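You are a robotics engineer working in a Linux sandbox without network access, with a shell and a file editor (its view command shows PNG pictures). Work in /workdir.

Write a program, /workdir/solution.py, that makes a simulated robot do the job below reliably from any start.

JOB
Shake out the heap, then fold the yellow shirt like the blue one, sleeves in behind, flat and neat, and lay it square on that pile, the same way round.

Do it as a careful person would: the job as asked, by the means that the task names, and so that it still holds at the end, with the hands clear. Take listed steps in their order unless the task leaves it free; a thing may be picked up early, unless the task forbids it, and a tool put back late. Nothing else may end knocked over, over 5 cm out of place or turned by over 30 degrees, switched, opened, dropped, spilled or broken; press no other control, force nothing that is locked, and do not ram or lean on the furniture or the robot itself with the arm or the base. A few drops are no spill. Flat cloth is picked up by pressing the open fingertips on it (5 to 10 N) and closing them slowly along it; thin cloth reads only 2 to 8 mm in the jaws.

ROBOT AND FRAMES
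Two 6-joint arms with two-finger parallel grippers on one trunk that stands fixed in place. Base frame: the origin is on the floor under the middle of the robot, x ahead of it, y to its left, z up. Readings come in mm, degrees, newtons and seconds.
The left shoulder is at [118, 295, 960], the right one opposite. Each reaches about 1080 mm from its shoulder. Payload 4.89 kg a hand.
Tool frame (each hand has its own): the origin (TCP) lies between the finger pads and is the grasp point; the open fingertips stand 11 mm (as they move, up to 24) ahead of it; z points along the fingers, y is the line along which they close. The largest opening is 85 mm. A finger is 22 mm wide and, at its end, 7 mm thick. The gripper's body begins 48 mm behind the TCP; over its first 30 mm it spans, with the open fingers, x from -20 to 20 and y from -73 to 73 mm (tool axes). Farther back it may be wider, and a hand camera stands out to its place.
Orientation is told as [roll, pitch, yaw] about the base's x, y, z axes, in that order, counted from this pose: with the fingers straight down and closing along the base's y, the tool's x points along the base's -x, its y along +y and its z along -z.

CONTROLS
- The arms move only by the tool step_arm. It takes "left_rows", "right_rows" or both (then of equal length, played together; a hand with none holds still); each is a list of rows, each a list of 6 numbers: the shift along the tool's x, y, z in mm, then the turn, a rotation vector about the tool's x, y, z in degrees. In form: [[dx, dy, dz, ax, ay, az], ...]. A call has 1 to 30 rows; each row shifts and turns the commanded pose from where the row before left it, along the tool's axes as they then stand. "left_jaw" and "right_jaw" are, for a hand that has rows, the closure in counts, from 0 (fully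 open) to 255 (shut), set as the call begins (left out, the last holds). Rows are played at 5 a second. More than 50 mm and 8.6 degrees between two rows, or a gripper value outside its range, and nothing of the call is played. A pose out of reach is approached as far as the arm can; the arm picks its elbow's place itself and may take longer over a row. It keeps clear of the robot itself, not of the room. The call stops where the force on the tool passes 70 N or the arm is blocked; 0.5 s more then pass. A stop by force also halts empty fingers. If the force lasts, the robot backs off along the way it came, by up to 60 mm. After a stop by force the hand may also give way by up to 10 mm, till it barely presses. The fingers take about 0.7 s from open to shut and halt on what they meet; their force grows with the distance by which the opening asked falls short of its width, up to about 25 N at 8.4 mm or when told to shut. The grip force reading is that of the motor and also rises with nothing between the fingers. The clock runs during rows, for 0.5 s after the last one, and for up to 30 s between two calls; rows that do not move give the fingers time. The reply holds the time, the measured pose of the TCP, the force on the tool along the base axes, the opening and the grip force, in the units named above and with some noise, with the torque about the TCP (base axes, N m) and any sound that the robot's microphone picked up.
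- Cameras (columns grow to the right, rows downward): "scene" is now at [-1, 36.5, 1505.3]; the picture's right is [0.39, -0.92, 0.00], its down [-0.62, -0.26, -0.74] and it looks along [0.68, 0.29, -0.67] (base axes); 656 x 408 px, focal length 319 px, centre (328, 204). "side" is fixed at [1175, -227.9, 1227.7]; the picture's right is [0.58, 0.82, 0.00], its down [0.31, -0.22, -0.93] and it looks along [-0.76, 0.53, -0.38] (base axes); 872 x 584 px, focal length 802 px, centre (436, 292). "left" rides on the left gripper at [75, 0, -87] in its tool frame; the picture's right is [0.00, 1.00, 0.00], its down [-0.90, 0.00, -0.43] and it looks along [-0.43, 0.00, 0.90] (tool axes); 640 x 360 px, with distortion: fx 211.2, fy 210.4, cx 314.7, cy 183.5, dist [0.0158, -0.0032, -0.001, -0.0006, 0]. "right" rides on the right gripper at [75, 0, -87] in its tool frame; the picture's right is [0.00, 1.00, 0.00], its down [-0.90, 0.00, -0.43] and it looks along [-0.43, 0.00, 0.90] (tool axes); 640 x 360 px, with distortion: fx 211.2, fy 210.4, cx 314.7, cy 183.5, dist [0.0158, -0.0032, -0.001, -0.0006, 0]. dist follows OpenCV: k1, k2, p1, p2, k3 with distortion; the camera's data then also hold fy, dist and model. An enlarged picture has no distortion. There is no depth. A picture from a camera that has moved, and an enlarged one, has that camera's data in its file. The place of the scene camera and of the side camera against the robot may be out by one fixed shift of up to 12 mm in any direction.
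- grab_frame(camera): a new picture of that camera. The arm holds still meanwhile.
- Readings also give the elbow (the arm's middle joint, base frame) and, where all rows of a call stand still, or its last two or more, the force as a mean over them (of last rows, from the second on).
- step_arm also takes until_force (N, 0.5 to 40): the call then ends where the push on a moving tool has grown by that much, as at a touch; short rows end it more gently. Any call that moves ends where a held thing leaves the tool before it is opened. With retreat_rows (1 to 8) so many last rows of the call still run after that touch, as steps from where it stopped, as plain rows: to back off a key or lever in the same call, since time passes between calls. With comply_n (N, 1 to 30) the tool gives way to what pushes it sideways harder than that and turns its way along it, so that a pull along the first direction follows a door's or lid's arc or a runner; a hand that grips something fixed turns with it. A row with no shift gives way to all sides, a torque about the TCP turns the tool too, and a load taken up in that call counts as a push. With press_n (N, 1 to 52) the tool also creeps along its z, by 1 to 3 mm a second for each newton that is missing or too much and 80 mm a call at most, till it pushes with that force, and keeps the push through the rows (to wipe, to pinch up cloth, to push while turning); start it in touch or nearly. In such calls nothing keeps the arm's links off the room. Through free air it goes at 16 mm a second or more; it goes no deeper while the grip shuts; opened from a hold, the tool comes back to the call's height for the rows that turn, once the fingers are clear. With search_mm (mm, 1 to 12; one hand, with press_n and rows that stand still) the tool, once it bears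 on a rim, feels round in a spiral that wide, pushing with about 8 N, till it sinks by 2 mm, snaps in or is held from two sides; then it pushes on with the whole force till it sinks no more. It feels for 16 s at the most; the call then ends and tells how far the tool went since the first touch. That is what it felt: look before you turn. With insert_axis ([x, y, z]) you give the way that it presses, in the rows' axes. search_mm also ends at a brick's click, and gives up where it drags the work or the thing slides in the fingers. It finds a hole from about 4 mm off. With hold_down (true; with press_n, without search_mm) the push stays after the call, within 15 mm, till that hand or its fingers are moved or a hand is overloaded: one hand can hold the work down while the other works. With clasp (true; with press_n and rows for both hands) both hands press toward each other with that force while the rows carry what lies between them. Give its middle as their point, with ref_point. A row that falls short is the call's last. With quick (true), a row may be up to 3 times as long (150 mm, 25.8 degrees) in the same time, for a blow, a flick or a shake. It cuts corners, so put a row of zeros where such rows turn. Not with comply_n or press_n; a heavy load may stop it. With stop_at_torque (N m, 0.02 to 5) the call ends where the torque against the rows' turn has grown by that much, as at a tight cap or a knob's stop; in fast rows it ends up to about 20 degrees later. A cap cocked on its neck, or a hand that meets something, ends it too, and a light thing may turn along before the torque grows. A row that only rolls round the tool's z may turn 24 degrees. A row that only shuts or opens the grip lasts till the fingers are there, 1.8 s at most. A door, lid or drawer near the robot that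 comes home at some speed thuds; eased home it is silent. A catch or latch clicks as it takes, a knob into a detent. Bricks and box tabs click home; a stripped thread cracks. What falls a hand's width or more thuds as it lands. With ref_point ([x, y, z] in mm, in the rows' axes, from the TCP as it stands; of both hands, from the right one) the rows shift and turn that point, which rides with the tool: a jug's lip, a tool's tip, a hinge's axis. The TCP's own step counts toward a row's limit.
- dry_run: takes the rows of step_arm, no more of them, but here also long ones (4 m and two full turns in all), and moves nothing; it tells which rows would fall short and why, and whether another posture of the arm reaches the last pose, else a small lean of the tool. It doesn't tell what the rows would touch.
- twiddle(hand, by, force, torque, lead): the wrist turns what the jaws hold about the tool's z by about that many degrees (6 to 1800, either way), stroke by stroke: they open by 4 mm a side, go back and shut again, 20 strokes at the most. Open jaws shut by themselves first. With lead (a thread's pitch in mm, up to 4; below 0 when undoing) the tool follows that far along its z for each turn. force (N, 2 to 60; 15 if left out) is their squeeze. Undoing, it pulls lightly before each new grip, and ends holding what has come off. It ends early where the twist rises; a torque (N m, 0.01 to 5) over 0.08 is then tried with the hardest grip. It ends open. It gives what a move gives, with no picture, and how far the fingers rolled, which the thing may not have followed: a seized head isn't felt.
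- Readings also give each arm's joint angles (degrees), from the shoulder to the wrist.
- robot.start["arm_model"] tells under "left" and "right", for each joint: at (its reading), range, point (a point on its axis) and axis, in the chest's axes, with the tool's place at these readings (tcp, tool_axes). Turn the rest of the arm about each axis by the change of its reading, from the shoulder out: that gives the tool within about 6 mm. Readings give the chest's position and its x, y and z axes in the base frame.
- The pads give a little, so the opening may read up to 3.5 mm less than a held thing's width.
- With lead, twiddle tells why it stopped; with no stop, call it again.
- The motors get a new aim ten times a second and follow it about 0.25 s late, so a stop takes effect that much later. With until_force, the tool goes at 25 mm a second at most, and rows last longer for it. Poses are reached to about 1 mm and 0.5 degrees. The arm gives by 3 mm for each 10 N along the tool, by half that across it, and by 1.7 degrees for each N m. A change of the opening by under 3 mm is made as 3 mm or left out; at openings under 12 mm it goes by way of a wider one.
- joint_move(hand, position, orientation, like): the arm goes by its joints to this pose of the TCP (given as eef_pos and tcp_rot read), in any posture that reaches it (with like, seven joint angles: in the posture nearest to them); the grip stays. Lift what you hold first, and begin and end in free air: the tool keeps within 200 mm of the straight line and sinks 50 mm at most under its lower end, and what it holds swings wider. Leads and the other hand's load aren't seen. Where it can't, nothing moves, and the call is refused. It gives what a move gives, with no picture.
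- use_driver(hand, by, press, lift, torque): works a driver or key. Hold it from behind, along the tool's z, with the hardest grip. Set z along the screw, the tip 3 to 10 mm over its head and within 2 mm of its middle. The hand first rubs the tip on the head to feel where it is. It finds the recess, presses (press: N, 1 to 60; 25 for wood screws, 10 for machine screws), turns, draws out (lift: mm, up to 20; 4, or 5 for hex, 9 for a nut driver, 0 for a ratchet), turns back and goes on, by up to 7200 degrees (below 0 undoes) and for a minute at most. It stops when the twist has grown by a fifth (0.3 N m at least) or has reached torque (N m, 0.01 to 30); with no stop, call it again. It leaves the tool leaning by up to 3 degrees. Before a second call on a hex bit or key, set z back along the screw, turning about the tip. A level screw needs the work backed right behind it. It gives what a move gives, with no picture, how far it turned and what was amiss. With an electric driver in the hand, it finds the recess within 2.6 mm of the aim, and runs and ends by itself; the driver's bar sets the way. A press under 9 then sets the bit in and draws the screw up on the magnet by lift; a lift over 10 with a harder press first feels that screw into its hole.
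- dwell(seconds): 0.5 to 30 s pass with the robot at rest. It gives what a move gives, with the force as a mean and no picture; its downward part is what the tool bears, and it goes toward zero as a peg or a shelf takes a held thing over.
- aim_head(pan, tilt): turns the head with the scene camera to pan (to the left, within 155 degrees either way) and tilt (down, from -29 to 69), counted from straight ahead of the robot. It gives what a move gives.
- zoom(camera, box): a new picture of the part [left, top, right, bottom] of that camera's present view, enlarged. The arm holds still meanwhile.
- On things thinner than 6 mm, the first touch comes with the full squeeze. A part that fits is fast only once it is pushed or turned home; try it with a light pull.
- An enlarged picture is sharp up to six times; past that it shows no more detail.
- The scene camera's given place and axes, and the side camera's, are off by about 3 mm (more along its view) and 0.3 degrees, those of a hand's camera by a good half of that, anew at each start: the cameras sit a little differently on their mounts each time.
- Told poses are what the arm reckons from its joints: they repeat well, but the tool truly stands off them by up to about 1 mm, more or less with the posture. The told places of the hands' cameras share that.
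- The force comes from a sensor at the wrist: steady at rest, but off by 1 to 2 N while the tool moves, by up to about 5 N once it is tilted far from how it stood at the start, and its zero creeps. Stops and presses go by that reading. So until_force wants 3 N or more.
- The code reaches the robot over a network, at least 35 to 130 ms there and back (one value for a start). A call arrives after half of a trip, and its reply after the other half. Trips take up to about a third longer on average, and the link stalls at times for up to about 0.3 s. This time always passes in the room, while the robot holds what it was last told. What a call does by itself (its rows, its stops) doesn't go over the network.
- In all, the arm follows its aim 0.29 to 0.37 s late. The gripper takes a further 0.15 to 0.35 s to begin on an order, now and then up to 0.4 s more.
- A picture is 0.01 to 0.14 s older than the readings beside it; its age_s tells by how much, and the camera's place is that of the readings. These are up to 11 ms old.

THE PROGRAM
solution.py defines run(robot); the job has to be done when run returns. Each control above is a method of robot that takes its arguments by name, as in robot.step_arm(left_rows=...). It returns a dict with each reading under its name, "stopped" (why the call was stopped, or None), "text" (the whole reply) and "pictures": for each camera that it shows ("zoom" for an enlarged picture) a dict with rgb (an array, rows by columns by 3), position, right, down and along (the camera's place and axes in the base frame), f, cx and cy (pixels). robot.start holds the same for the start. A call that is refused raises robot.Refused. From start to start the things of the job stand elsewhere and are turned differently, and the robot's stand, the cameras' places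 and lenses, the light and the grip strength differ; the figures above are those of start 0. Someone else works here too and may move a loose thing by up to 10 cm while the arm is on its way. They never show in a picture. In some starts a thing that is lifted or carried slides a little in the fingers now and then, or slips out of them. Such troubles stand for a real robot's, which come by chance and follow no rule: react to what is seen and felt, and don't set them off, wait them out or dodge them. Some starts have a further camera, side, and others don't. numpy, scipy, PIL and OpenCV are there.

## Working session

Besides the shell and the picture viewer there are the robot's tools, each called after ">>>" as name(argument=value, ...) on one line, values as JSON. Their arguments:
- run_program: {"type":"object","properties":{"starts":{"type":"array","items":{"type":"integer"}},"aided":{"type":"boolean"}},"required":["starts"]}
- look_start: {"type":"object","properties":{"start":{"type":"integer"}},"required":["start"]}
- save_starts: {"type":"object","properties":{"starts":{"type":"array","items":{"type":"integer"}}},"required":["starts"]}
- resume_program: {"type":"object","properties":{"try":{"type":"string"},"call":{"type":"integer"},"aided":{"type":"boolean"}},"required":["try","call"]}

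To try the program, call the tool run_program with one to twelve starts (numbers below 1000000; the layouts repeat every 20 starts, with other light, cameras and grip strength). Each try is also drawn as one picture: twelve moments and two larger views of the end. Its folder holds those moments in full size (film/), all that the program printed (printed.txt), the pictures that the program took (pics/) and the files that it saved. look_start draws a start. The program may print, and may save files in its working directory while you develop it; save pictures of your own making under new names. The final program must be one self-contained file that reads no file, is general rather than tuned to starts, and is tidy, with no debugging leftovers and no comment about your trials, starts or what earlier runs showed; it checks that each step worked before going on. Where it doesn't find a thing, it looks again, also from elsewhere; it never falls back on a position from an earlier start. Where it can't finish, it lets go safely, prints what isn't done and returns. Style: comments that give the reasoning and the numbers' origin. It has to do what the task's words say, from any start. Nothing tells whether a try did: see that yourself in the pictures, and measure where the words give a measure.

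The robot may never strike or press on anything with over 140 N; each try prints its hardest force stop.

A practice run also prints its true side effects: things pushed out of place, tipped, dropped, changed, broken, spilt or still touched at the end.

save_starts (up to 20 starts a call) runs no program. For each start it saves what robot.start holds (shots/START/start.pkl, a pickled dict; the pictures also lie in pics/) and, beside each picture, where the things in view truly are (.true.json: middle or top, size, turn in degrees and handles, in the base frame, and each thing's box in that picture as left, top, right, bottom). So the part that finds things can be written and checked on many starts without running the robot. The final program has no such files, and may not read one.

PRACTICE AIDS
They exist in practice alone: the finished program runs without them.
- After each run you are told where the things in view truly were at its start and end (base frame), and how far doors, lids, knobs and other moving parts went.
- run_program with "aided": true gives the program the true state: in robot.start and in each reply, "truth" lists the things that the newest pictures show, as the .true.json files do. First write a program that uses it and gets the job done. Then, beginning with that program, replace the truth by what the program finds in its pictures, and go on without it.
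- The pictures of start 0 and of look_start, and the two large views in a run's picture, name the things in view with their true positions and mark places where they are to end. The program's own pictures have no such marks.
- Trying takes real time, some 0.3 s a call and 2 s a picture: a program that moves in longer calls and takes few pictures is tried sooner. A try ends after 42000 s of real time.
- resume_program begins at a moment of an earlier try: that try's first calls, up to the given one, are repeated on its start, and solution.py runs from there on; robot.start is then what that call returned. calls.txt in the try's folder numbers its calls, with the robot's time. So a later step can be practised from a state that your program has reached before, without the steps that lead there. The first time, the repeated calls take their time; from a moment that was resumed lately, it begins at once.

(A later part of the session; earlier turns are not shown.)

```bash
cd /workdir; cat src/c_job.py
```

```text
# ---------------------------------------------------------------- the job

HANG = vec(700, 80, 1590)  # as high as both arms reach, in full view of the head
# Heading and lean of a hand that holds the cloth up there, and of one that takes its end.
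HOLD = {"left": (-25, 75), "right": (40, 85)}
TAKE = {"left": (-22, 72), "right": (55, 72)}


def both(value):
    return {hand: value for hand in HANDS}


def by_hand(stops):
    """From a list of stops, each with a pose for every hand, to a way for every hand."""
    return {hand: [stop[hand] for stop in stops] for hand in stops[0]}


def raised(start, height):
    return start + pose(height * UP)


class Job:
    def __init__(self, robot):
        self.rig = Rig(robot)
        self.edge = 480.0  # the x of the table's near edge; until it is seen, where hands wait
        self.hem = None  # the middle of the lying hem, and the heading that it points to

    # ---- looking round

    def aside(self, hand):
        """Out of the cameras' way, but over the table in case cloth clings to the hand."""
        return pose((max(self.edge + 20, 470), {"left": 720, "right": -230}[hand], 1080),
                    {"left": 0, "right": 30}[hand])

    def go(self, goals, jaws=None):
        """Send empty hands to these poses by way of free air; a hand with none steps aside."""
        rig, ways = self.rig, {}
        for hand in HANDS:
            start, goal = rig.aim[hand], goals.get(hand, self.aside(hand))
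            ways[hand] = [raised(end, max(rig.table + 110 - end[2], 0)) for end in (start, goal)]
            ways[hand].append(goal)
        if not rig.travel(ways, jaws):
            raise Setback("a hand was stopped on its way")

    def look_down(self, hand, target, heading, height=540):
        """A picture from above, with `target` 16 degrees over the picture's middle, clear
        of the fingers. Where the arm can't get right above, it looks from nearer by."""
        for back in range(0, 700, 30):
            eye = pose(target + height * UP - back * level(heading), heading,
                       np.degrees(np.arctan2(back, height)) + 16 - 25.5)
            stand = eye + pose(axes_of(eye) @ vec(-75, 0, 87 + TIPS))
            if Postures(hand, stand[None]).easy[0]:
                self.go({hand: stand}, {hand: WIDE})
                return self.rig.picture(hand)
        raise Setback("a thing lies out of the arms' reach")

    def feel_height(self, hand, point):
        """Lower the shut fingertips from `point` till they touch."""
        rig = self.rig
        start = rig.settle({hand: pose(point, heading_of(point - shoulder(hand)))}, True)[0]
        if not start:
            raise Setback("a thing lies out of the arms' reach")
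        self.go(start, {hand: 0})
        rig.play(rig.tracks({hand: [raised(start[hand], -140)]}, 25), until_force=3)
        if not rig.reading["stopped"]:
            raise Setback("nothing was felt under the hand")
        touch = rig.measured(hand)
        return touch[2] - 11 * abs(np.sin(np.radians(touch[4])))

    def overview(self, colour, z):
        """The middle of the largest patch of a colour, as the head sees it at height z.
        The robot's own blue caps are off the table."""
        self.go({})
        for pan in (18, -15, 45):
            if pan != 18:
                self.rig.turn_head(pan, 38)
            grid = workspace(z)
            mask = opened(colour(self.rig.picture("scene").colours(grid)), 5)
            labels, _ = ndimage.label(mask)
            rim = np.concatenate([labels[0], labels[-1], labels[:, 0], labels[:, -1]])
            points = grid[largest(mask & ~np.isin(labels, rim) if colour is blue else mask)]
            if pan != 18:
                self.rig.turn_head(18, 38)
            if len(points) > 300:
                return points.mean(0)
        raise Setback(f"the {colour.__name__} shirt was not found")

    def survey(self):
        """Find the table's height and near edge, and the pile."""
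        rig = self.rig
        self.go({})
        rig.turn_head(18, 38)
        for y in (260, 0, 520):
            self.go({"left": pose((570, y, 1170), 0, 0)})
            view = rig.picture("left")
            height = height_of_laundry(rig.overview, view)
            if height:
                break
        else:
            raise Setback("the shirts were not found")
        heap, pile = self.overview(yellow, height), self.overview(blue, height)
        grid, bare = bare_top(view, height - 40, heap)
        spots = grid[ndimage.binary_erosion(bare, disc(29)) & (grid[..., 1] > 100)]
        if not len(spots):
            raise Setback("no bare place was found on the table")
        spot = spots[np.argmin(np.linalg.norm(spots - vec(550, 600, height), axis=1))]
        rig.table = self.feel_height("left", at_height(spot, height + 10))
        grid, bare = bare_top(view, rig.table, heap)
        self.edge = float(np.median(grid[np.argmax(bare, axis=0), 0, 0][bare.any(0)]))
        self.find_pile(pile)
        pile, rig.pile = rig.pile.middle, None
        self.find_pile(at_height(pile, self.feel_height("right", pile + 35 * UP)))

    def find_pile(self, near):
        for heading, height in ((20, 340), (50, 480), (-10, 480)):
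            pile = Pile.seen_in(self.look_down("right", near, heading, height), near)
            if pile:
                self.rig.pile = pile
                return
            near = self.overview(blue, near[2])
        raise Setback("the pile could not be made out")

    # ---- from the heap to both cuffs
    # Whatever it hangs from, a long-sleeved shirt's lowest point is a cuff or a corner of
    # the hem; from either of those, the lowest is a cuff.

    @staticmethod
    def lookout(hand, z):
        return ahead(pose(at_height(HANG, z), *TAKE[hand]), -140)

    @staticmethod
    def holding(hand, point):
        return ahead(pose(point, *HOLD[hand]), TIPS)

    def lift_heap(self, attempt):
        """Take the heap well inside its outline, each time elsewhere, and hang it up.
        Returns the hand that has it."""
        rig = self.rig
        near = self.overview(yellow, rig.table + 25)
        hand = "left" if near[1] > -20 else "right"
        heading = -20 * SIDE[hand]
        cloth = Cloth(self.look_down(hand, near, heading, 380), near)
        if cloth.area < 5000:
            return None
        depth = cloth.depth(cloth.mask & (rig.pile.distance(cloth.grid) > 0))
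        inside = cloth.grid[depth >= min(depth.max() * .8, 35)]
        wanted = inside.mean(0) + min(attempt, 1) * 50 * level(100 * attempt)
        spot = inside[np.argmin(np.linalg.norm(inside - wanted, axis=1))]
        way = rig.plan({hand: [pose(at_height(spot, rig.table + z), heading) for z in (90, 22)]})
        if not way:
            raise Setback("the shirt lies out of reach")
        self.go({hand: way[hand][0]}, {hand: 42})
        rig.move(way, 120)
        rig.grip({hand: 0})
        if not rig.holds(hand):
            return None
        free = OTHER[hand]
        stand = self.lookout(free, 1200)
        rig.move({hand: [pose(at_height(spot, rig.table + 310), heading, 24),
                         self.holding(hand, HANG)],
                  free: [.7 * rig.aim[free] + .3 * stand, stand]}, 500, {free: WIDE}, smooth=5)
        return hand

    def take_lowest(self, holder):
        """The free hand takes the lowest end. Returns the hands' distance."""
        rig, hand = self.rig, OTHER[holder]
        for attempt in range(5):
            head = rig.close_up([HANG + vec(0, y, z) for y in (-170, 170) for z in (-150, -850)])
            ends = hanging_ends(head, HANG)
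            if not ends or not rig.holds(holder):
                return None
            end, width = lowest_end(head, rig.picture(hand), HANG)
            if end is None or end[2] > ends[0][0][2] + 110:
                rig.move({hand: [self.lookout(hand, max(ends[0][0][2], rig.table + 150))]}, 500)
                continue
            end[2] = max(end[2] + 10, rig.table + 135)
            if width > 58:  # two ends side by side: take one of them
                end += 38 * level(TAKE[hand][0] + 90 + 180 * attempt)
            grasp = ahead(pose(end, *TAKE[hand]), TIPS + 4)
            rig.move(rig.plan({hand: [ahead(grasp, -80), grasp]}))
            rig.grip({hand: 0}, 6)
            if rig.holds(*HANDS):
                return norm((rig.aim[hand] - rig.aim[holder])[:3])
            rig.move({hand: [ahead(rig.aim[hand], -75), self.lookout(hand, end[2])]},
                     jaws={hand: WIDE}, rest=3)
        return None

    def hand_over(self, holder, distance):
        """Let the cloth down onto the other hand, which then hangs it up."""
        rig, hand = self.rig, OTHER[holder]
        gap, side = min(.8 * distance, 300), SIDE[holder]
        top = self.holding(hand, vec(700, 200, 1330))
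        low = pose(top[:3] + gap * vec(0, .9 * side, -.3), -50 * side, 45)
        rising, sinking = (rig.aim[hand] + top) / 2, (rig.aim[holder] + low) / 2
        sinking[:3] = rising[:3] + gap * vec(0, .75 * side, .6)
        rig.move(rig.plan({hand: [rising, top], holder: [sinking, low]}), 450)
        rig.grip({holder: WIDE}, 3)
        away, stand = ahead(rig.aim[holder], -90), self.lookout(holder, rig.table + 160)
        rig.move({hand: [raised(top, 40), self.holding(hand, at_height(HANG, 1400)),
                         self.holding(hand, HANG)],
                  holder: [away, .6 * away + .4 * stand, stand]}, 520, smooth=7)

    def take_cuffs(self, attempt):
        """Returns the span from cuff to cuff. No other two points lie over 640 mm apart."""
        holder = self.lift_heap(attempt)
        for _ in range(4):
            span = holder and self.take_lowest(holder)
            if not span:
                break
            if span > 640:
                return span
            self.hand_over(holder, span)
            holder = OTHER[holder]
        raise Setback("the cuffs were not caught")

    # ---- shaking out

    @staticmethod
    def cuff_stop(middle, span, slope=0, lean=45):
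        """The hands `span` apart, the left one higher by `slope` degrees."""
        half = span / 2 * vec(0, *level(slope)[:2])
        return {"left": pose(middle + half, -35, lean), "right": pose(middle - half, 50, lean)}

    def carry(self, stops, speed, **options):
        """Move what the hands hold through the stops, and make sure they still have it."""
        arrived = self.rig.move(self.rig.plan(by_hand(stops)), speed, **options)
        if not self.rig.holds(*stops[0]):
            raise Setback("the shirt slipped out of the fingers")
        if not arrived:
            raise Setback("a hand was stopped on its way")

    def snap(self, middle, span, sways):
        """Let the shirt sag and snap it taut, once for each sway along x."""
        rig, stops = self.rig, []
        for sway in sways:
            stops += [self.cuff_stop(middle + vec(share * sway, 0, z), span - slack)
                      for share, z, slack in ((0, 0, 110), (-.8, -50, 220), (-.8, -50, 220),
                                              (0, 25, 0), (.8, 25, 0))]
        stops += [self.cuff_stop(middle, span)] * 2
        rig.play({hand: np.array(way) for hand, way in by_hand(stops).items()}, quick=True)
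        if not rig.holds(*HANDS):
            raise Setback("the shirt slipped out of the fingers")

    def shake_out(self, span):
        """Spread the sleeves and shake till the body hangs free. It may have come to
        ride on the line of the sleeves; then tipping that line the other way throws it off."""
        rig, middle = self.rig, vec(690, 200, 1230)
        upright = 90 * np.sign(rig.aim["left"][2] - rig.aim["right"][2])
        start, end, stops = dict(rig.aim), self.cuff_stop(middle, span), []
        for share in (.25, .5, .75):
            centre = (1 - share) * (start["left"] + start["right"])[:3] / 2 + share * middle
            stops.append(self.cuff_stop(centre, .96 * span, (1 - share) * upright))
            for hand in HANDS:
                stops[-1][hand][3:] = ((1 - share) * start[hand] + share * end[hand])[3:]
        self.carry(stops + [end], 400)
        for attempt in range(5):
            if attempt and attempt % 2 == V("tip_parity", 0):
                self.carry([self.cuff_stop(middle - vec(0, 120, 0) * share, .97 * span,
                                           -.8 * share * upright, 45 + 30 * share)
                            for share in (.33, .67, 1, .67, .33, 0)], 450, smooth=2)
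                upright = -upright
            self.snap(middle, span, (70, -70, 70, 70) if attempt else (40, -40))
            view = rig.close_up([middle + vec(0, y, z) for y in (-300, 300) for z in (20, -420)])
            if hem_hangs_free(view, rig.aim["left"][:3], rig.aim["right"][:3]):
                return
        raise Setback("the body stayed wound round the sleeves")

    def lay_by_cuffs(self, span):
        """Touch the hem down and draw the body out from it, away from the robot."""
        rig = self.rig
        spot = vec(max(self.edge + 30, 520), max(rig.pile.middle[1] + 410, 280), rig.table)
        self.carry([self.cuff_stop(spot + vec(x, 0, z), span - slack, lean=lean)
                    for x, z, slack, lean in ((10, 440, 20, 45), (10, 340, 20, 45),
                                              (290, 130, 30, 30), (380, 80, 190, 0))],
                   330, smooth=3)
        rig.grip(both(WIDE), 3)
        self.hem = spot + vec(100, 0, 0), 180.0

    # ---- pinching

    def on_cloth(self, stop, surface, opening=0):
        """The stop at the height at which its lowest edge just meets `surface`. The tips
        swing back on an arc, by 13 mm when wide open."""
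        lean = np.radians(stop[4])
        back = 13 * (opening / WIDE) ** 2.7
        return raised(stop, surface - stop[2] + 11 * abs(np.sin(lean)) - back * np.cos(lean))

    def pinch(self, stops, opening, thickness=2):
        """Press the open fingertips on the cloth and shut them along it."""
        rig = self.rig
        surface = rig.table + thickness
        self.go({hand: self.on_cloth(stop, surface + 14, opening) for hand, stop in stops.items()},
                dict.fromkeys(stops, opening))
        if V("fast", 0):
            rig.move({hand: [self.on_cloth(stop, surface - 2, opening)]
                      for hand, stop in stops.items()}, 45, pressing=True)
            rig.grip(dict.fromkeys(stops, 0), pressing=True)
        else:
            rig.move({hand: [self.on_cloth(stop, surface - 2, opening)]
                      for hand, stop in stops.items()}, 45, pressing=True)
            rig.play({hand: np.array([rig.aim[hand]] * 2) for hand in stops},
                     dict.fromkeys(stops, 0), press_n=7)
        return rig.holds(*stops)

    def let_go(self, hands, opening=30):
        self.rig.grip(dict.fromkeys(hands, opening), 2)

    # ---- laying it face down

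    @staticmethod
    def pair_stop(middle, heading, span, rolls):
        """Both hands on an edge that lies across `heading`, closing across that edge."""
        return {hand: pose(middle + SIDE[hand] * span / 2 * level(heading + 90),
                           heading + rolls[hand]) for hand in HANDS}

    def take_hem(self, facing, later):
        """Pinch the hem near its corners, with the line between the hands lying across
        `facing`, and the wrists so that it can turn on to `later`."""
        rig = self.rig
        for attempt in range(3):
            middle, heading = self.hem
            cloth = Cloth(self.look_down("left", middle - 60 * level(heading),
                                         nearest(heading, -45, 180), 430), middle + 2 * UP)
            left, right = cloth.end_corners(heading)
            self.width = norm(left - right)
            log("hem", left, right, self.width)
            if not 190 < self.width < 330:
                raise Setback("the hem did not come to lie straight")
            self.hem = middle, heading = (left + right) / 2, heading_of(left - right) - 90
            span = self.width - 36 - 8 * attempt
            grasp = middle - (12 + 6 * attempt) * level(heading)
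            facing = nearest(heading, facing, 180)
            way = rig.plan(by_hand([self.pair_stop(grasp, facing, span, both(90)),
                                    self.pair_stop(vec(720, 150, rig.table + 100), later, span,
                                                   both(90))]), touching=[0], empty=True)
            if not way:
                raise Setback("the hem lies out of reach")
            if self.pinch({hand: way[hand][0] for hand in HANDS}, 44):
                return facing, span, {hand: way[hand][0][3] - facing for hand in HANDS}
            VAR["fast"] = 0
            self.let_go(HANDS)
        raise Setback("the hem could not be pinched")

    def choose_place(self, drop, stop):
        """Choose where the hem is to lie: the cuffs trail behind it by `drop`, just on the
        table, the side passes the pile, and the arms need to lean least, now and at the
        folds. Returns the stops that draw the shirt out to there."""
        rig, places = self.rig, []
        # The right side of the lying shirt: how far behind the hem, and how far out.
        outline = np.c_[np.linspace(-20, drop - 20, 12), np.linspace(.5, .76, 12) * self.width]
        for heading, margin in itertools.product((-50., -40., -30., -20.), (10, 50, 90)):
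            forward, left = level(heading), level(heading + 90)
            side = -outline @ np.array([forward, left])
            hem = vec(self.edge + margin - side[-1, 0], 500, rig.table)
            while hem[1] > 50 and rig.pile.distance(hem + side).min() > 35:
                hem[1] -= 10
            stops = [stop(hem - share * drop * forward, heading, z) for share, z in
                     ((.95, drop + 40), (.9, drop - 40), (.5, .42 * drop), (.12, 35), (0, 14))]
            folds = [self.pair_stop(hem - .8 * drop * forward, heading, 140, both(90)),
                     {"left": pose(hem + self.width / 2 * left, heading)}]
            cost = (sum(rig.settle(fold, True)[1] for fold in folds) + rig.settle(stops[-1])[1] / 2
                    + rig.settle(stops[0])[1] / 9 - 12 * margin)
            places.append((cost, (hem, heading), stops))
        cost, self.hem, stops = min(places, key=lambda place: place[0])
        if not np.isfinite(cost):
            raise Setback("there is no room to lay the shirt out")
        log("place", cost, self.hem)
        return stops

    def lay_face_down(self):
        """Hang the shirt by its hem and draw it out over the table, away from the robot:
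        the side that faced away ends below. If that is the back, the hands change places
        first, by way of a quarter turn, putting it down, and another quarter turn."""
        rig, facing, later = self.rig, 0.0, -90.0
        for _ in range(3):
            facing, span, rolls = self.take_hem(facing, later)

            def stop(middle, heading, z):
                return self.pair_stop(at_height(middle, rig.table + z), heading, span, rolls)

            middle, heading = self.hem
            peeled, show = middle - 90 * level(heading), vec(700, 220, 0)
            self.carry([stop(middle, facing, 40), stop(peeled, facing, 260),
                        stop((peeled + show) / 2 - vec(50, 0, 0), facing * .6, 460), stop(show, 0, 540)],
                       420, smooth=4, rest=2)
            left, right = rig.aim["left"][:3], rig.aim["right"][:3]
            view = rig.close_up([left + vec(0, 150, 0), right - vec(0, 150, 540)])
            mask, plain = hanging_sheet(view, left, right)
            drop = 3 * np.flatnonzero(mask.any(1)).max(initial=0)
            self.length = 3 * np.flatnonzero(mask[:, 55:85].any(1)).max(initial=0)
            # The print on the chest is 3000 mm2; the back is plain.
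            printed = 9 * np.sum(opened(mask & ~plain, 3)[:, 40:100])
            log("hang", drop, self.length, printed)
            if not 1.3 < drop / self.width < 2.1:
                raise Setback("the shirt did not hang straight from its hem")
            if printed < 900:
                self.carry(self.choose_place(drop, stop), 260, smooth=3)
                self.let_go(HANDS)
                return
            hem = vec(max(self.edge + 170, 660), max(rig.pile.middle[1] + 230, 120), rig.table)
            self.carry([stop(hem + vec(x, y, 0), heading, z) for x, y, heading, z in
                        ((50, 130, -45, 510), (70, 200, -80, drop), (50, 200, -90, 250),
                         (0, 30, -90, 40), (0, 0, -90, 14))], 420, smooth=2)
            self.let_go(HANDS)
            self.hem, facing, later = (hem, -90.0), 90.0, -60.0
        raise Setback("the shirt could not be turned face down")
```

```bash
cd /workdir; cat cloth.py sim.py free.py
```

```text
"""Own XPBD stand-in for the shirt (design aid only)."""
import numpy as np, cv2
from scipy.spatial import Delaunay
from jit import K
@K
def broad(X:'V',PI:'I',PU:'S',P:'V',npt:'i',T:'I',nt:'i',head:'I',nxt:'I',cell:'I',pairs:'I',r:'f',PR:'V',TR:'V'):
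    for i in range(npt):
        p=X[PI[2*i]]*(1.-PU[i])+X[PI[2*i+1]]*PU[i]; P[i]=p; q=min(max((p+1000.)*.05,0.),139.)
        c=(int(q.x)*140+int(q.y))*140+int(q.z); cell[i]=c; nxt[i]=head[c]; head[c]=i
    ret=0
    for t in range(nt):
        ia=T[3*t]; ib=T[3*t+1]; ic=T[3*t+2]; a=X[ia]; b=X[ib]; e=X[ic]
        lo=min(max((min(min(a,b),e)-r+1000.)*.05,0.),139.); hi=min(max((max(max(a,b),e)+r+1000.)*.05,0.),139.)
        n=cross(b-a,e-a); n=n/sqrt(dot(n,n)+1e-9)
        m1=cross(b-a,n); m1=m1/sqrt(dot(m1,m1)+1e-9); m2=cross(e-b,n); m2=m2/sqrt(dot(m2,m2)+1e-9); m3=cross(a-e,n); m3=m3/sqrt(dot(m3,m3)+1e-9)
        for x in range(int(lo.x),int(hi.x)+1):
            for y in range(int(lo.y),int(hi.y)+1):
                for z in range(int(lo.z),int(hi.z)+1):
                    j=head[(x*140+y)*140+z]
                    for k in range(999):
                        if j<0:
                            k=999
                            continue
                        i=j; j=nxt[j]; d=P[i]-a; s=dot(d,n)
                        if s*s<r*r and dot(d,m1)<r*.7 and dot(d,m3)<r*.7 and dot(P[i]-b,m2)<r*.7:
                            u=PI[2*i]; v=PI[2*i+1]
                            if u!=ia and u!=ib and u!=ic and v!=ia and v!=ib and v!=ic and ret<99000:
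                                q=PR[i]-TR[t]; q=q*q; mode=0
                                if q.x+q.y<1600. and q.w>2.: mode=1
                                elif q.z>1600.: mode=2
                                if q.x+q.y+max(q.w-2.,0.)*999.>260.: pairs[3*ret]=i; pairs[3*ret+1]=t; pairs[3*ret+2]=mode; ret+=1
    for i in range(npt): head[cell[i]]=-1
@K
def sub(X:'V',O:'V',Vl:'V',W:'S',G:'V',n:'i',E:'I',L:'S',ne:'i',B:'I',BW:'V',nb:'i',PI:'I',PU:'S',T:'I',pairs:'I',npr:'i',BX:'V',nbx:'i',par:'S',g:'f',up:'f',steps:'i'):
    h=par[0]; mu=par[1]; mut=par[2]; damp=par[3]; ks=par[4]; floor=par[5]; bd=par[6]; kc=par[7]
    for it in range(steps):
        for i in range(n):
            O[i]=X[i]; X[i]=X[i]+(Vl[i]*damp+g)*W[i]+G[i]*(1.-W[i])
        for k in range(nb):
            i0=B[4*k]; i1=B[4*k+1]; i2=B[4*k+2]; i3=B[4*k+3]; w=BW[k]
            r=(O[i0]+Vl[i0]*bd)*w.x+(O[i1]+Vl[i1]*bd)*w.y+(O[i2]+Vl[i2]*bd)*w.z+(O[i3]+Vl[i3]*bd)*w.w
            X[i0]-=r*w.x*W[i0]; X[i1]-=r*w.y*W[i1]; X[i2]-=r*w.z*W[i2]; X[i3]-=r*w.w*W[i3]
        for k in range(ne):
            i0=E[2*k]; i1=E[2*k+1]; d=X[i1]-X[i0]; s=1.-L[k]/sqrt(dot(d,d)+1e-9); d=d*min(max(s*ks,s*kc),max(s*ks,(s+.15)*.2))/(W[i0]+W[i1]+1e-9)
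            X[i0]+=d*W[i0]; X[i1]-=d*W[i1]
        for k in range(npr):
            i=pairs[3*k]; t=3*pairs[3*k+1]; j0=PI[2*i]; j1=PI[2*i+1]; pu=PU[i]; i0=T[t]; i1=T[t+1]; i2=T[t+2]
            a=X[i0]; e1=X[i1]-a; e2=X[i2]-a; d=X[j0]*(1.-pu)+X[j1]*pu-a; m=cross(e1,e2); mm=dot(m,m)+1e-9; s=dot(d,m)
            if s*s>h*h*mm: continue
            mode=pairs[3*k+2]; wrong=0
            if mode==2 and s<0.: continue
            if mode==1 and s>0.: wrong=1
            q=cross(d,m)/mm; u=-dot(q,e2); v=dot(q,e1)
            if min(min(u,v),1.-u-v)<0.:
                if wrong==1: continue
                if u<0. and u<v and u<1.-u-v: u=0.; v=min(max(dot(d,e2)/dot(e2,e2),0.),1.)
                elif v<0. and v<1.-u-v: v=0.; u=min(max(dot(d,e1)/dot(e1,e1),0.),1.)
                else: q=e2-e1; v=min(max(dot(d-e1,q)/dot(q,q),0.),1.); u=1.-v
            d=d-e1*u-e2*v; s=dot(d,d)
            if s>h*h: continue
            s=sqrt(s)+1e-6; m=d/s; pen=h-s; w0=1.-u-v; fr=mu
            if mode==1: fr=mu*.5
            if wrong==1: m=-m; pen=.004; fr=0.
            rel=d-(O[j0]*(1.-pu)+O[j1]*pu-O[i0]*w0-O[i1]*u-O[i2]*v); rn=dot(rel,m); pen=min(pen,max(-rn,0.)+.015*pen); rel=rel-m*rn
            c=m*pen-rel*min(1.,fr*min(pen,.03)/sqrt(dot(rel,rel)+1e-14))
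            c=c/(W[j0]*(1.-pu)*(1.-pu)+W[j1]*pu*pu+W[i0]*w0*w0+W[i1]*u*u+W[i2]*v*v+.05)
            X[j0]+=c*W[j0]*(1.-pu); X[j1]+=c*W[j1]*pu; X[i0]-=c*W[i0]*w0; X[i1]-=c*W[i1]*u; X[i2]-=c*W[i2]*v
        for b in range(nbx):
            j0=10*b
            for k in range(4): BX[j0+k]+=BX[j0+5+k]
            a=BX[j0]; e1=BX[j0+1]; e2=BX[j0+2]; e3=BX[j0+3]; w=BX[j0+4]; mm=dot(w,w)
            for i in range(n):
                d=X[i]-a
                if dot(d,d)>mm: continue
                u=dot(d,e1); v=dot(d,e2); s=dot(d,e3); p1=w.x-max(u,-u); p2=w.y-max(v,-v); p3=w.z-max(s,-s); pen=min(min(p1,p2),p3)
                if pen<=0.: continue
                if p1<=pen: m=e1*u
                elif p2<=pen: m=e2*v
                else: m=e3*s
                m=m/sqrt(dot(m,m)+1e-12); pen=min(pen,.5); rel=X[i]-O[i]-BX[j0+5]-BX[j0+6]*u-BX[j0+7]*v-BX[j0+8]*s; rel=rel-m*dot(rel,m)
                X[i]+=(m*pen-rel*min(1.,w.w*pen/sqrt(dot(rel,rel)+1e-14)))*W[i]
        for i in range(n):
            pen=floor-X[i].z
            if pen>0.:
                rel=X[i]-O[i]; rel=rel-rel*up; X[i]+=up*pen-rel*min(1.,mut*pen/sqrt(dot(rel,rel)+1e-14))*W[i]
            d=X[i]-O[i]; Vl[i]=d*min(1.,1.3/sqrt(dot(d,d)+1e-12))
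@K
def raster(P:'V',T:'I',A:'V',nt:'i',Z:'S',Out:'V',w:'i',h:'i',top:'f'):
    for t in range(nt):
        a=P[T[3*t]]; b=P[T[3*t+1]]-a; c=P[T[3*t+2]]-a; det=b.x*c.y-b.y*c.x
        lo=min(max(a+min(min(b,c),0.),0.),top); hi=min(max(a+max(max(b,c),0.),0.),top)
        if det*det>1e-9 and a.z>10. and (a+b).z>10. and (a+c).z>10.:
            for y in range(int(lo.y),int(hi.y)+1):
                for x in range(int(lo.x),int(hi.x)+1):
                    dx=float(x)-a.x; dy=float(y)-a.y; u=(dx*c.y-dy*c.x)/det; v=(b.x*dy-b.y*dx)/det; z=(a+b*u+c*v).z
                    if min(min(u,v),1.-u-v)>=0. and z<Z[y*w+x]:
                        Z[y*w+x]=z; Out[y*w+x]=A[3*t]*(1.-u-v)+A[3*t+1]*u+A[3*t+2]*v
def v4(a): a=np.asarray(a,float); return np.ascontiguousarray(np.concatenate([a,0*a[...,:1]],-1))
# half outline (a,t), and whether the stretch after each point is a seam
OUT=[(0,0,0),(0,128,1),(35,131,1),(215,152,1),(160,240,1),(109,316,0),(149,342,1),(229,277,1),(284,212,1),(328,135,1),(361,64,1),(372,50,0),(354,30,0),(350,0,0)]
def pattern(res):
    P,S=[],[]
    for k,(p,q) in enumerate(zip(OUT,OUT[1:])):
        m=max(1,round(np.hypot(q[0]-p[0],q[1]-p[1])/res))
        for j in range(m): P.append(np.array(p[:2])+(np.array(q[:2])-p[:2])*j/m); S.append(p[2] or (j==0 and OUT[k-1][2]))
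    P.append(np.array(OUT[-1][:2],float)); S.append(0); P=np.array(P+[p*(1,-1) for p in P[-2:0:-1]]); S=np.array(S+S[-2:0:-1],bool); nb=len(P)
    poly=P.astype(np.float32); ins=lambda q:cv2.pointPolygonTest(poly,(float(q[0]),float(q[1])),True)
    R,T,lay=[P[S]],[],[np.zeros(S.sum())]; n=S.sum(); rng=np.random.default_rng(1); Bd=[]
    for side in(1,-1):
        I=np.array([(a*res*.866,(t+a%2/2+side/4)*res) for a in range(40) for t in range(-40,41)])+rng.normal(0,.17*res,(40*81,2)); I=I[[ins(q)>.55*res for q in I]]
        Q=np.vstack([P,I])
        for _ in range(2):
            t=Delaunay(Q).simplices; t=t[[ins(Q[x].mean(0))>.5 for x in t]]
            acc=np.zeros_like(Q); cnt=np.zeros(len(Q)); np.add.at(acc,t.ravel(),np.repeat(Q[t].mean(1),3,0)); np.add.at(cnt,t.ravel(),1); Q[nb:]=(acc/np.maximum(cnt,1)[:,None])[nb:]
        idx=np.zeros(len(Q),int); idx[:nb][S]=np.arange(S.sum()); own=np.r_[~S,np.ones(len(I),bool)]; idx[own]=n+np.arange(own.sum()); n+=own.sum()
        R.append(Q[own]); lay.append(np.full(own.sum(),side)); T.append(np.c_[idx[t],np.full(len(t),side)]); Bd+=[tuple(sorted((idx[k],idx[(k+1)%nb]))) for k in range(nb)]
    T=np.vstack(T); _,k=np.unique(np.sort(T[:,:3],1),axis=0,return_index=True)
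    return np.vstack(R),np.concatenate(lay),T[np.sort(k)],sorted(set(Bd))
HEAD=np.full(140**3,-1); PAIRS=np.zeros(300000,int)
class Shirt:
    DT=.0005; SUB=8
    def __init__(s,res=14,c=13.,mu=.5,mut=.45,h=1.8,kc=.02):
        s.R,s.lay,T,Bd=pattern(res); s.face=T[:,3]; s.T=T=np.ascontiguousarray(T[:,:3]); s.n=n=len(s.R); ed={}
        u,v=s.R[T[:,1]]-s.R[T[:,0]],s.R[T[:,2]]-s.R[T[:,0]]; k=(u[:,0]*v[:,1]-u[:,1]*v[:,0])*s.face>0; T[k]=T[k][:,::-1]
        for k,t in enumerate(T):
            for j in range(3): ed.setdefault(tuple(sorted((t[j],t[(j+1)%3]))),[]).append((t[(j+2)%3],s.face[k]))
        s.E=np.ascontiguousarray(np.random.default_rng(0).permutation(list(ed))); s.L=np.linalg.norm(s.R[s.E[:,0]]-s.R[s.E[:,1]],axis=1); B,W=[],[]
        cr=lambda a,b:abs(a[0]*b[1]-a[1]*b[0]); cot=lambda a,b:a@b/cr(a,b)
        for (i,j),o in ed.items():
            if len(o)==2 and o[0][1]==o[1][1]:
                k,l=o[0][0],o[1][0]; x=s.R; e=x[j]-x[i]; c1,c2,c3,c4=cot(e,x[k]-x[i]),cot(e,x[l]-x[i]),cot(-e,x[k]-x[j]),cot(-e,x[l]-x[j])
                B.append((i,j,k,l)); W.append(np.array([c3+c4,c1+c2,-c1-c3,-c2-c4])*np.sqrt(2/(cr(e,x[k]-x[i])+cr(e,x[l]-x[i]))))
        s.B=np.array(B); s.BW0=np.array(W)*np.sqrt(9810/(res*res*.866))*s.DT; s.stiff(c)
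        s.PI=np.array([(i,i) for i in range(n)]+[e for e in Bd for _ in(0,1)]); s.PU=np.r_[np.zeros(n),np.tile([1/3,2/3],len(Bd))]
        a,t=s.R.T; ax=np.where(abs(t)>150,np.sign(t)*(abs(t)*.84-a*.545)*1.,0)*0+a*0; d=np.hypot(a-270,np.maximum(abs(t)-135,0)); sl=(abs(t)>150)&(abs(t)*.84-a*.545>0)
        ax=np.where(sl,270+(abs(t)*.84-a*.545),np.minimum(a,215)+.3*np.maximum(a-215,0)); A=np.c_[s.R,ax,s.lay]; s.PR=A[s.PI].mean(1); s.TR=A[T].mean(1); s.TR[:,3]=s.face
        s.par=np.array([h,mu,mut,1-2.5*s.DT,.6,731.,4.,kc]); s.W=np.ones(n); s.G=np.zeros((n,4)); s.V=np.zeros((n,4)); s.O=np.zeros((n,4)); s.flat((700,150),-90,1)
    def stiff(s,c): s.BW=np.ascontiguousarray(s.BW0*c**1.5)
    def flat(s,hem,hd,up):
        f=np.array([np.cos(np.radians(hd)),np.sin(np.radians(hd)),0]); l=np.array([-f[1],f[0],0])
        s.X=v4(np.array([*hem,732])-s.R[:,:1]*f+up*s.R[:,1:]*l+up*s.lay[:,None]*[0,0,.95]); s.V[:]=0
    def tick(s,boxes):
        m=len(s.PU); P=np.empty((m,4)); a=np.empty(m,int); b=np.empty(m,int)
        s.np=broad(s.X,s.PI,s.PU,P,m,s.T,len(s.T),HEAD,a,b,PAIRS,s.par[0]+3.,s.PR,s.TR)
        sub(s.X,s.O,s.V,s.W,s.G,s.n,s.E,s.L,len(s.E),s.B,s.BW,len(s.B),s.PI,s.PU,s.T,PAIRS,s.np,boxes,len(boxes),s.par,(0,0,-9810*s.DT**2,0),(0,0,1,0),s.SUB)
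    def at(s,a,t): return s.X[np.argmin(np.hypot(*(s.R-(a,t)).T)),:3].copy()
    def layers(s,p,below=1e9):
        a,b,c=(s.X[s.T[:,k],:2]-p[:2] for k in range(3)); cr=lambda a,b:a[:,0]*b[:,1]-a[:,1]*b[:,0]; u,v,w=cr(a,b),cr(b,c),cr(c,a)
        return int(np.sum((u*v>0)&(u*w>0)&(s.X[s.T,2].min(1)<below)&(s.W[s.T].min(1)>0)))
    def draw(s,im,P,Z=None,scale=1.):
        """P: pixel x, y, depth. Paints into RGB im."""
        h,w=im.shape[:2]; Z=np.full((h,w),1e5) if Z is None else Z; Out=np.zeros((h,w,4)); X=s.X[:,:3]; N=np.cross(X[s.T[:,1]]-X[s.T[:,0]],X[s.T[:,2]]-X[s.T[:,0]]); A=np.zeros((len(s.T),3,4))
        for f in(1,-1):
            k=s.face==f; Nv=np.zeros((s.n,3)); np.add.at(Nv,s.T[k].ravel(),np.repeat(N[k],3,0)); Nv/=np.linalg.norm(Nv,axis=1)[:,None]+1e-9
            Nt=N[k]/(np.linalg.norm(N[k],axis=1)[:,None]+1e-9); A[k,:,2]=.5+.5*abs((.6*Nv[s.T[k]]+.4*Nt[:,None])@[-.4,.3,.86])
        A[...,:2]=s.R[s.T]; A[...,3]=s.face[:,None]; raster(v4(P),s.T,A,len(s.T),Z,Out,w,h,(w-1,h-1,1e9,0))
        m=Out[...,2]>0; a,t,l,f=Out[m].T; col=np.tile([215.,160,45],(len(a),1))
        col[(a<35)|(np.hypot(a-372,t)<np.where(f>0,62,40))|(abs(t)*.84-a*.545>175)]*=.9
        pr=(f>0)&(a>195)&(abs(t)<(295-a)*.45); col[pr]=(215,205,185); col[pr&(t>5)]=(60,70,130); col[pr&(a<220)]=(180,55,40)
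        if scale:
            Zc=np.minimum(Z,np.median(Z[m])+60) if m.any() else Z; l=l*np.clip(1-.09*(Zc-cv2.GaussianBlur(Zc,(0,0),3*scale))[m],.55,1.03)
        im[m]=np.clip(col*l[:,None],0,255); return Out,Z
    def top(s,c,hd=0,size=(520,520),k=1.6,pile=None,full=False):
        f=np.array([np.cos(np.radians(hd)),np.sin(np.radians(hd)),0]); l=np.array([-f[1],f[0],0]); im=np.full((int(size[0]/k),int(size[1]/k),3),(80,90,70),np.uint8)
        px=lambda X:np.c_[(size[1]/2-(X-[*c[:2],0])@l)/k,(size[0]/2-(X-[*c[:2],0])@f)/k,2000-X[:,2]]
        if pile is not None: cv2.fillPoly(im,[np.int32(px(pile)[:,:2])],(60,85,130))
        o=s.draw(im,px(s.X[:,:3]),np.full(im.shape[:2],1271.),1.6/k)
        for x in range(-400,401,100):
            for t in(-92,0,92): cv2.drawMarker(im,(int((size[1]/2-t)/k),int((size[0]/2-x)/k)),(0,0,255),0,3)
        return (im,*o) if full else im[:,:,::-1].copy()
    def side(s,c,hd=0,size=(520,520),k=1.6,el=15):
        f=np.array([np.cos(np.radians(hd)),np.sin(np.radians(hd)),0]); l=np.array([-f[1],f[0],0]); e=np.radians(el); u=f*np.sin(e)+[0,0,np.cos(e)]; f=np.cross(l,u)
        im=np.full((int(size[0]/k),int(size[1]/k),3),(70,70,70),np.uint8); Q=s.X[:,:3]-c
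        s.draw(im,np.c_[(size[1]/2-Q@l)/k,(size[0]/2-Q@u)/k,1500+Q@f],None,1.6/k); return im[:,:,::-1].copy()
if __name__=='__main__':
    import time
    from tl import sheet
    ims=[]
    for c in(6,9,12):
        s=Shirt(c=c); k=s.R[:,0]>215; s.flat((700,0),-90,1); X=s.X; a=s.R[:,0]; r=8+s.lay*-.95; th=np.clip((a-190)/8,0,np.pi)
        X[:,1]=np.minimum(a,190)+r*np.sin(th)-np.maximum(a-190-8*np.pi,0); X[:,2]=740-r*np.cos(th); t=time.time()
        for _ in range(250): s.tick(np.zeros((0,10,4)))
        print(s.n,s.np,time.time()-t,s.X[:,2].max(),abs(s.V).max()/s.DT); ims.append(s.top((700,100),-90,(400,740)))
    sheet(ims,3,'v/a.png')
"""Mock robot with my own cloth model."""
import sys,time,pickle,copy,types,numpy as np,cv2
from mock import Mock,Rot,DOWN,H,EDGE,lv
from cloth import Shirt,v4
from tl import sheet
def tiplen(w): return 24-13*(w/85)**2.7
class Sim(Mock):
    def __init__(s,i,**k):
        super().__init__(i); s.c=Shirt(**k); s.q={h:(s.p[h][0].copy(),s.p[h][1].copy()) for h in H}; s.w={h:85. for h in H}; s.goal=dict(s.w); s.pin={h:None for h in H}; s.drag={h:None for h in H}
        s.read={h:85. for h in H}; s.asleep=False; s.film=[]; s.every=None; s.t=0; s.stop={h:0 for h in H}; s.lift={h:0 for h in H}
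        b=s.T['folded blue shirt']; s.pm=np.array([*b['centre'][:2],781.]); s.ph=b['yaw']+90; s.pile=np.array([s.pm+124*lv(s.ph+45+90*k) for k in range(4)])
    def support(s,p): d=p-s.pm; return 781 if max(abs(d@lv(s.ph)),abs(d@lv(s.ph+90)))<88 else 730
    def low(s,h,p,R,w):
        """how far the hand is too deep"""
        out=-99
        for sg in(1,-1):
            t=p+R@[0,sg*(w/2+3.5),tiplen(w)]; z=t[2]-11*abs(R[2,0])-3.5*abs(R[2,1]); f=s.support(t)
            if z<f+45: out=max(out,f+(s.lift[h] if s.drag[h] else s.c.layers(t,z+3)*s.c.par[0])+.6-z)
        return out
    def boxes(s):
        B=[]
        for h in H:
            p,R=s.q[h]; w=s.w[h]
            for sg in(1,-1): B.append([p+R@[0,sg*(w/2+5),tiplen(w)-35],*R.T,(12,5.6,35.3+(14 if s.drag[h] else 0))])
            B.append([p+R@[0,0,-75],*R.T,(20,40+w*.39,27)])
        B.append([s.pm-[0,0,40],lv(s.ph),lv(s.ph+90),(0,0,1),(88,88,41)]); B=v4(B); B[:,4,3]=.8; return B
    def tick(s,poses,rate):
        c=s.c; dt=c.DT*c.SUB; B0=s.boxes(); s.t+=dt
        for h in H:
            p,R=s.q[h]=poses.get(h,s.q[h]); X=c.X[:,:3]
            if s.goal[h]>s.w[h]+.01:
                if s.pin[h]: c.W[s.pin[h][0]]=1; s.pin[h]=None
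                s.w[h]=s.read[h]=min(s.goal[h],s.w[h]+120*dt)
            elif s.goal[h]<s.w[h]-.01 and not s.pin[h]:
                if s.goal[h]<3 and not s.drag[h]:
                    L=(X-p)@R; w=s.w[h]; on=s.low(h,p,R,w)>-1.5
                    k=np.flatnonzero(on&(abs(L[:,0])<15)&(abs(abs(L[:,1])-w/2-7)<8)&(abs(L[:,2]-tiplen(w)-14)<20)); mid=on&(abs(L[:,0])<25)&(abs(L[:,1])<w/2)&(abs(L[:,2]-24)<30)
                    n=[c.layers(p+R@[0,sg*(w/2+3.5),22]) for sg in(1,-1)]; s.lift[h]=min(max(n),4)*c.par[0]*on
                    s.stop[h]=(sum(n) if on else 0)*c.par[0]; c.X[mid,2]+=.4; c.V[mid,2]+=.12; s.drag[h]=(k,np.sign(L[k,1])); c.W[k]=0
                old=s.w[h]; s.w[h]=s.read[h]=max(s.goal[h],old-rate*dt)
                if s.drag[h]:
                    k,sg=s.drag[h]; c.G[k,:3]=sg[:,None]*R[:,1]*[1,1,0]*(s.w[h]-old)/2/c.SUB; L=(X-p)@R
                    ins=np.flatnonzero((abs(L[:,0])<13)&(abs(L[:,1])<s.w[h]/2+2)&(L[:,2]<25)&(L[:,2]>-14))
                    if s.w[h]<=max(3.6,s.stop[h],.35*len(ins)):
                        c.W[k]=1; s.drag[h]=None; s.pin[h]=(ins,L[ins]); c.W[ins]=0; s.read[h]=.6*s.w[h] if len(ins) else 0.
            if s.pin[h]: k,L=s.pin[h]; c.G[k,:3]=(p+L@R.T-X[k])/c.SUB
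        B=s.boxes(); B0[:,4]=B[:,4]
        if s.asleep and abs(B-B0).max()>1e-3 and min(np.min(np.sum((c.X-b[0])**2,axis=1)) for b in B[:6])<60**2: s.asleep=False
        if not s.asleep: c.tick(np.ascontiguousarray(np.concatenate([B0,(B-B0)/c.SUB],1)))
        if s.every and s.t>=s.next: s.next+=s.every[0]; s.film.append(s.every[1](s))
    def record(s,dt,f): s.every=(dt,f); s.next=s.t
    def step_arm(s,**k):
        t0=time.process_time(); hs=[h for h in H if h+'_rows' in k]; tr={}
        for h in hs:
            p,R=s.p[h]; tr[h]=[np.c_[R,p]]
            for r in k[h+'_rows']: p=p+R@r[:3]; R=R@Rot.from_rotvec(r[3:],degrees=True).as_matrix(); tr[h].append(np.c_[R,p])
        super().step_arm(**k); n=len(tr[h])-1; dt=s.c.DT*s.c.SUB; press='press_n' in k; rate=30 if press else 110; T=n*.2+.7
        if 'until_force' in k: tr={h:[tr[h][0],np.c_[s.p[h][1],s.p[h][0]]] for h in hs}; n=1; T=.9
        if press:
            for h in hs:
                p,R=s.p[h]; d=(s.low(h,p,R,s.w[h])-3)*np.array([0,0,1.]); tr[h]=tr[h][:1]+[m+np.c_[np.zeros((3,3)),d] for m in tr[h][1:]]
                if h+'_jaw' in k: T=max(T,.6+s.w[h]/rate)
        ts=np.arange(0,T,dt); ker=np.ones(int(.2/dt))
        for h in hs:
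            M=np.array(tr[h]).reshape(-1,12); M=np.stack([np.convolve(np.interp(np.arange(-.4,T,dt),np.arange(n+1)*.2,x),ker/len(ker),'valid')[:len(ts)] for x in M.T],1).reshape(-1,3,4)
            U,_,Vt=np.linalg.svd(M[:,:,:3]); tr[h]=(M[:,:,3],U@Vt)
        ex={h:max(0,s.q[h][0][2]-tr[h][0][0][2]) for h in hs}; want=dict(ex)
        for j,t in enumerate(ts):
            for h in hs:
                if t>.3 and h+'_jaw' in k: s.goal[h]=85*(1-k[h+'_jaw']/255)
                if j%5==0: m=min(j+5,len(ts)-1); want[h]=max(0,s.low(h,tr[h][0][m],tr[h][1][m],s.w[h]))
                ex[h]+=np.clip(want[h]-ex[h],-.1,.3)
            s.tick({h:(tr[h][0][j]+[0,0,ex[h]],tr[h][1][j]) for h in hs},rate)
        for h in hs:
            if press: s.p[h]=(s.q[h][0]+.35*k['press_n']*s.q[h][1][:,2],s.p[h][1])
            s.r[h+'_eef_pos']=s.q[h][0].round(1).tolist(); s.r[h+'_ft_force']=[0,0,round(1.9*float(ex[h]),1)]
        for h in H: s.r[h+'_gripper_width']=round(float(s.read[h]),1)
        if not s.asleep:
            for _ in range(40): s.tick({},rate)
            s.asleep=np.percentile(abs(s.c.V),99)/s.c.DT<4
        s.cpu+=time.process_time()-t0; return s.r
    def dwell(s,seconds):
        for _ in range(int(seconds*250)): s.tick({},110)
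        return s.r
    def render(s,c,size,name):
        t0=time.process_time(); im=np.zeros((*size,3),np.uint8); im[:]=(85,65,55); A=np.array([c['right'],c['down'],c['along']]).T
        def poly(P,col):
            Q=(np.array(P,float)-c['position'])@A; out=[]
            for a,b in zip(Q,np.roll(Q,-1,0)):
                if a[2]>20: out.append(a)
                if (a[2]>20)!=(b[2]>20): out.append(a+(b-a)*(20-a[2])/(b[2]-a[2]))
            if out: o=np.array(out); cv2.fillConvexPoly(im,cv2.convexHull(np.int32(16*(o[:,:2]/o[:,2:]*c['f']+[c['cx'],c['cy']]))),col,cv2.LINE_8,4)
        E=EDGE[s.i]; poly([(E,-300,730),(E+810,-300,730),(E+810,940,730),(E,940,730)],(80,85,68))
        poly(s.pm+(s.pile-s.pm)*.96,(60,85,130)); poly([s.pm+60*lv(s.ph)+14*lv(60*k) for k in range(6)],(45,65,100))
        Q=(s.c.X[:,:3]-c['position'])@A; Q[:,:2]=Q[:,:2]/np.maximum(Q[:,2:],1)*c['f']+[c['cx'],c['cy']]; _,Z=s.c.draw(im,Q,None,.7)
        for b in s.boxes()[[0,1,3,4]]:
            q=(b[0,:3]-c['position'])@A
            if q[2]<150: poly([b[0,:3]+(b[4,:3]*np.array(g))@b[1:4,:3] for g in((1,1,1),(1,-1,1),(-1,-1,1),(-1,1,1),(1,1,-1),(1,-1,-1),(-1,-1,-1),(-1,1,-1))],(30,28,28))
        s.cpu+=time.process_time()-t0; s.last=im
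        return dict(pictures={name:dict(c,rgb=im)},truth=[dict(name='yellow shirt',own_corners=[s.c.at(130,t).round().tolist() for t in(-330,330)]),s.T['folded blue shirt']])
    def s1(s,hem,hd,up=-1):
        """as laid by the cuffs, yoke on top"""
        c=s.c; c.flat(hem[:2],hd,up); a,t=c.R.T; line=np.maximum(a-205,0)+0*t; r=7-up*c.lay*.95; f=lv(hd)
        sl=(abs(t)>152); th=np.clip((a-195)/7,0,np.pi); A=np.minimum(a,195)+r*np.sin(th)-np.maximum(a-217,0); z=739-r*np.cos(th)
        A[sl]=412-a[sl]; z[sl]=739+r[sl]; c.X[:,:3]+=(a-A)[:,None]*f; c.X[:,2]=z; s.dwell(.6)
def build(*files):
    src=''.join(open('/workdir/'+f).read() for f in (*files,'src/dev.py'))+'\nT0=0; LIMIT=1e12\n'; import linecache
    linecache.cache['solution.py']=(len(src),None,src.splitlines(True),'solution.py')
    S=types.ModuleType('S'); sys.modules['S']=S; exec(compile(src,'solution.py','exec'),S.__dict__); S._LOG[0]=open('/dev/null','w'); return S
def ready(S,m,cls='Job',log=None):
    if log: S._LOG[0]=open(log,'w')
    j=getattr(S,cls)(S._Spy(m)); j.rig.table=730.; j.edge=EDGE[m.i]+7.; j.rig.pile=S.Pile(m.pm.copy(),m.ph,180.,176.); j.rig.turn_head(18,38); return j
def pmap(f,items):
    import multiprocessing as mp
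    cv2.setNumThreads(0)
    with mp.get_context('fork').Pool(2) as p: return p.map(f,items,1)
"""free-flying hands for trying ideas"""
from sim import *
import traceback
S=build('src/a_core.py','src/b_see.py','src/c_job.py','exp/e4.py'); S.Rig.clear=lambda *a:True
pose,vec,level=S.pose,S.vec,S.level
class F:
    def __init__(s,state=None,**k):
        s.m=Sim(5,**k); s.c=s.m.c; s.j=ready(S,s.m); s.rig=s.j.rig; s.ims=[]; s.view=((740,330),0,(620,600),2.1)
        if state is not None: s.c.X[:]=np.load(f'/tmp/{state}.npy')
    def save(s,n): np.save(f'/tmp/{n}.npy',s.c.X)
    def snap(s,*v):
        im=s.c.top(*(v or s.view),pile=s.m.pile); cv2.putText(im,str(round(s.c.X[:,2].max()-730)),(2,12),0,.4,(255,255,255)); s.ims.append(im)
    def side(s,hd,k=2.1): s.ims.append(s.c.side((s.c.X[:,:3].max(0)+s.c.X[:,:3].min(0))/2,hd,(295*k,285*k),k))
    def put(s,stops,w):
        for h,p in stops.items():
            R=S.axes_of(p); s.m.p[h]=s.m.q[h]=(p[:3]-24*R[:,2],R); s.rig.aim[h]=p; s.m.w[h]=s.m.goal[h]=w
    def pinch(s,stops,w=40):
        s.put({h:s.j.on_cloth(p,770,w) for h,p in stops.items()},w)
        s.rig.move({h:[s.j.on_cloth(p,731,w)] for h,p in stops.items()},100,pressing=True)
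        s.rig.play({h:np.array([s.rig.aim[h]]*2) for h in stops},dict.fromkeys(stops,0),press_n=7)
        if not s.rig.holds(*stops): print('pinch missed',s.m.read)
    def go(s,stops,speed=230,**k): s.rig.move(S.by_hand(stops),speed,**k)
    def shift(s,ds,speed=150,hands=H,**k): s.rig.move({h:[s.rig.aim[h]+pose(d) for d in ds] for h in hands},speed,**k)
def show(f,items,n=5,out='a'):
    R=pmap(f,items); sheet(sum([(r+[r[0]*0]*n)[:-(-len(r)//n)*n] if len(r)>n/2 else r for r in R],[]),n,f'/workdir/v/{out}.png')
```

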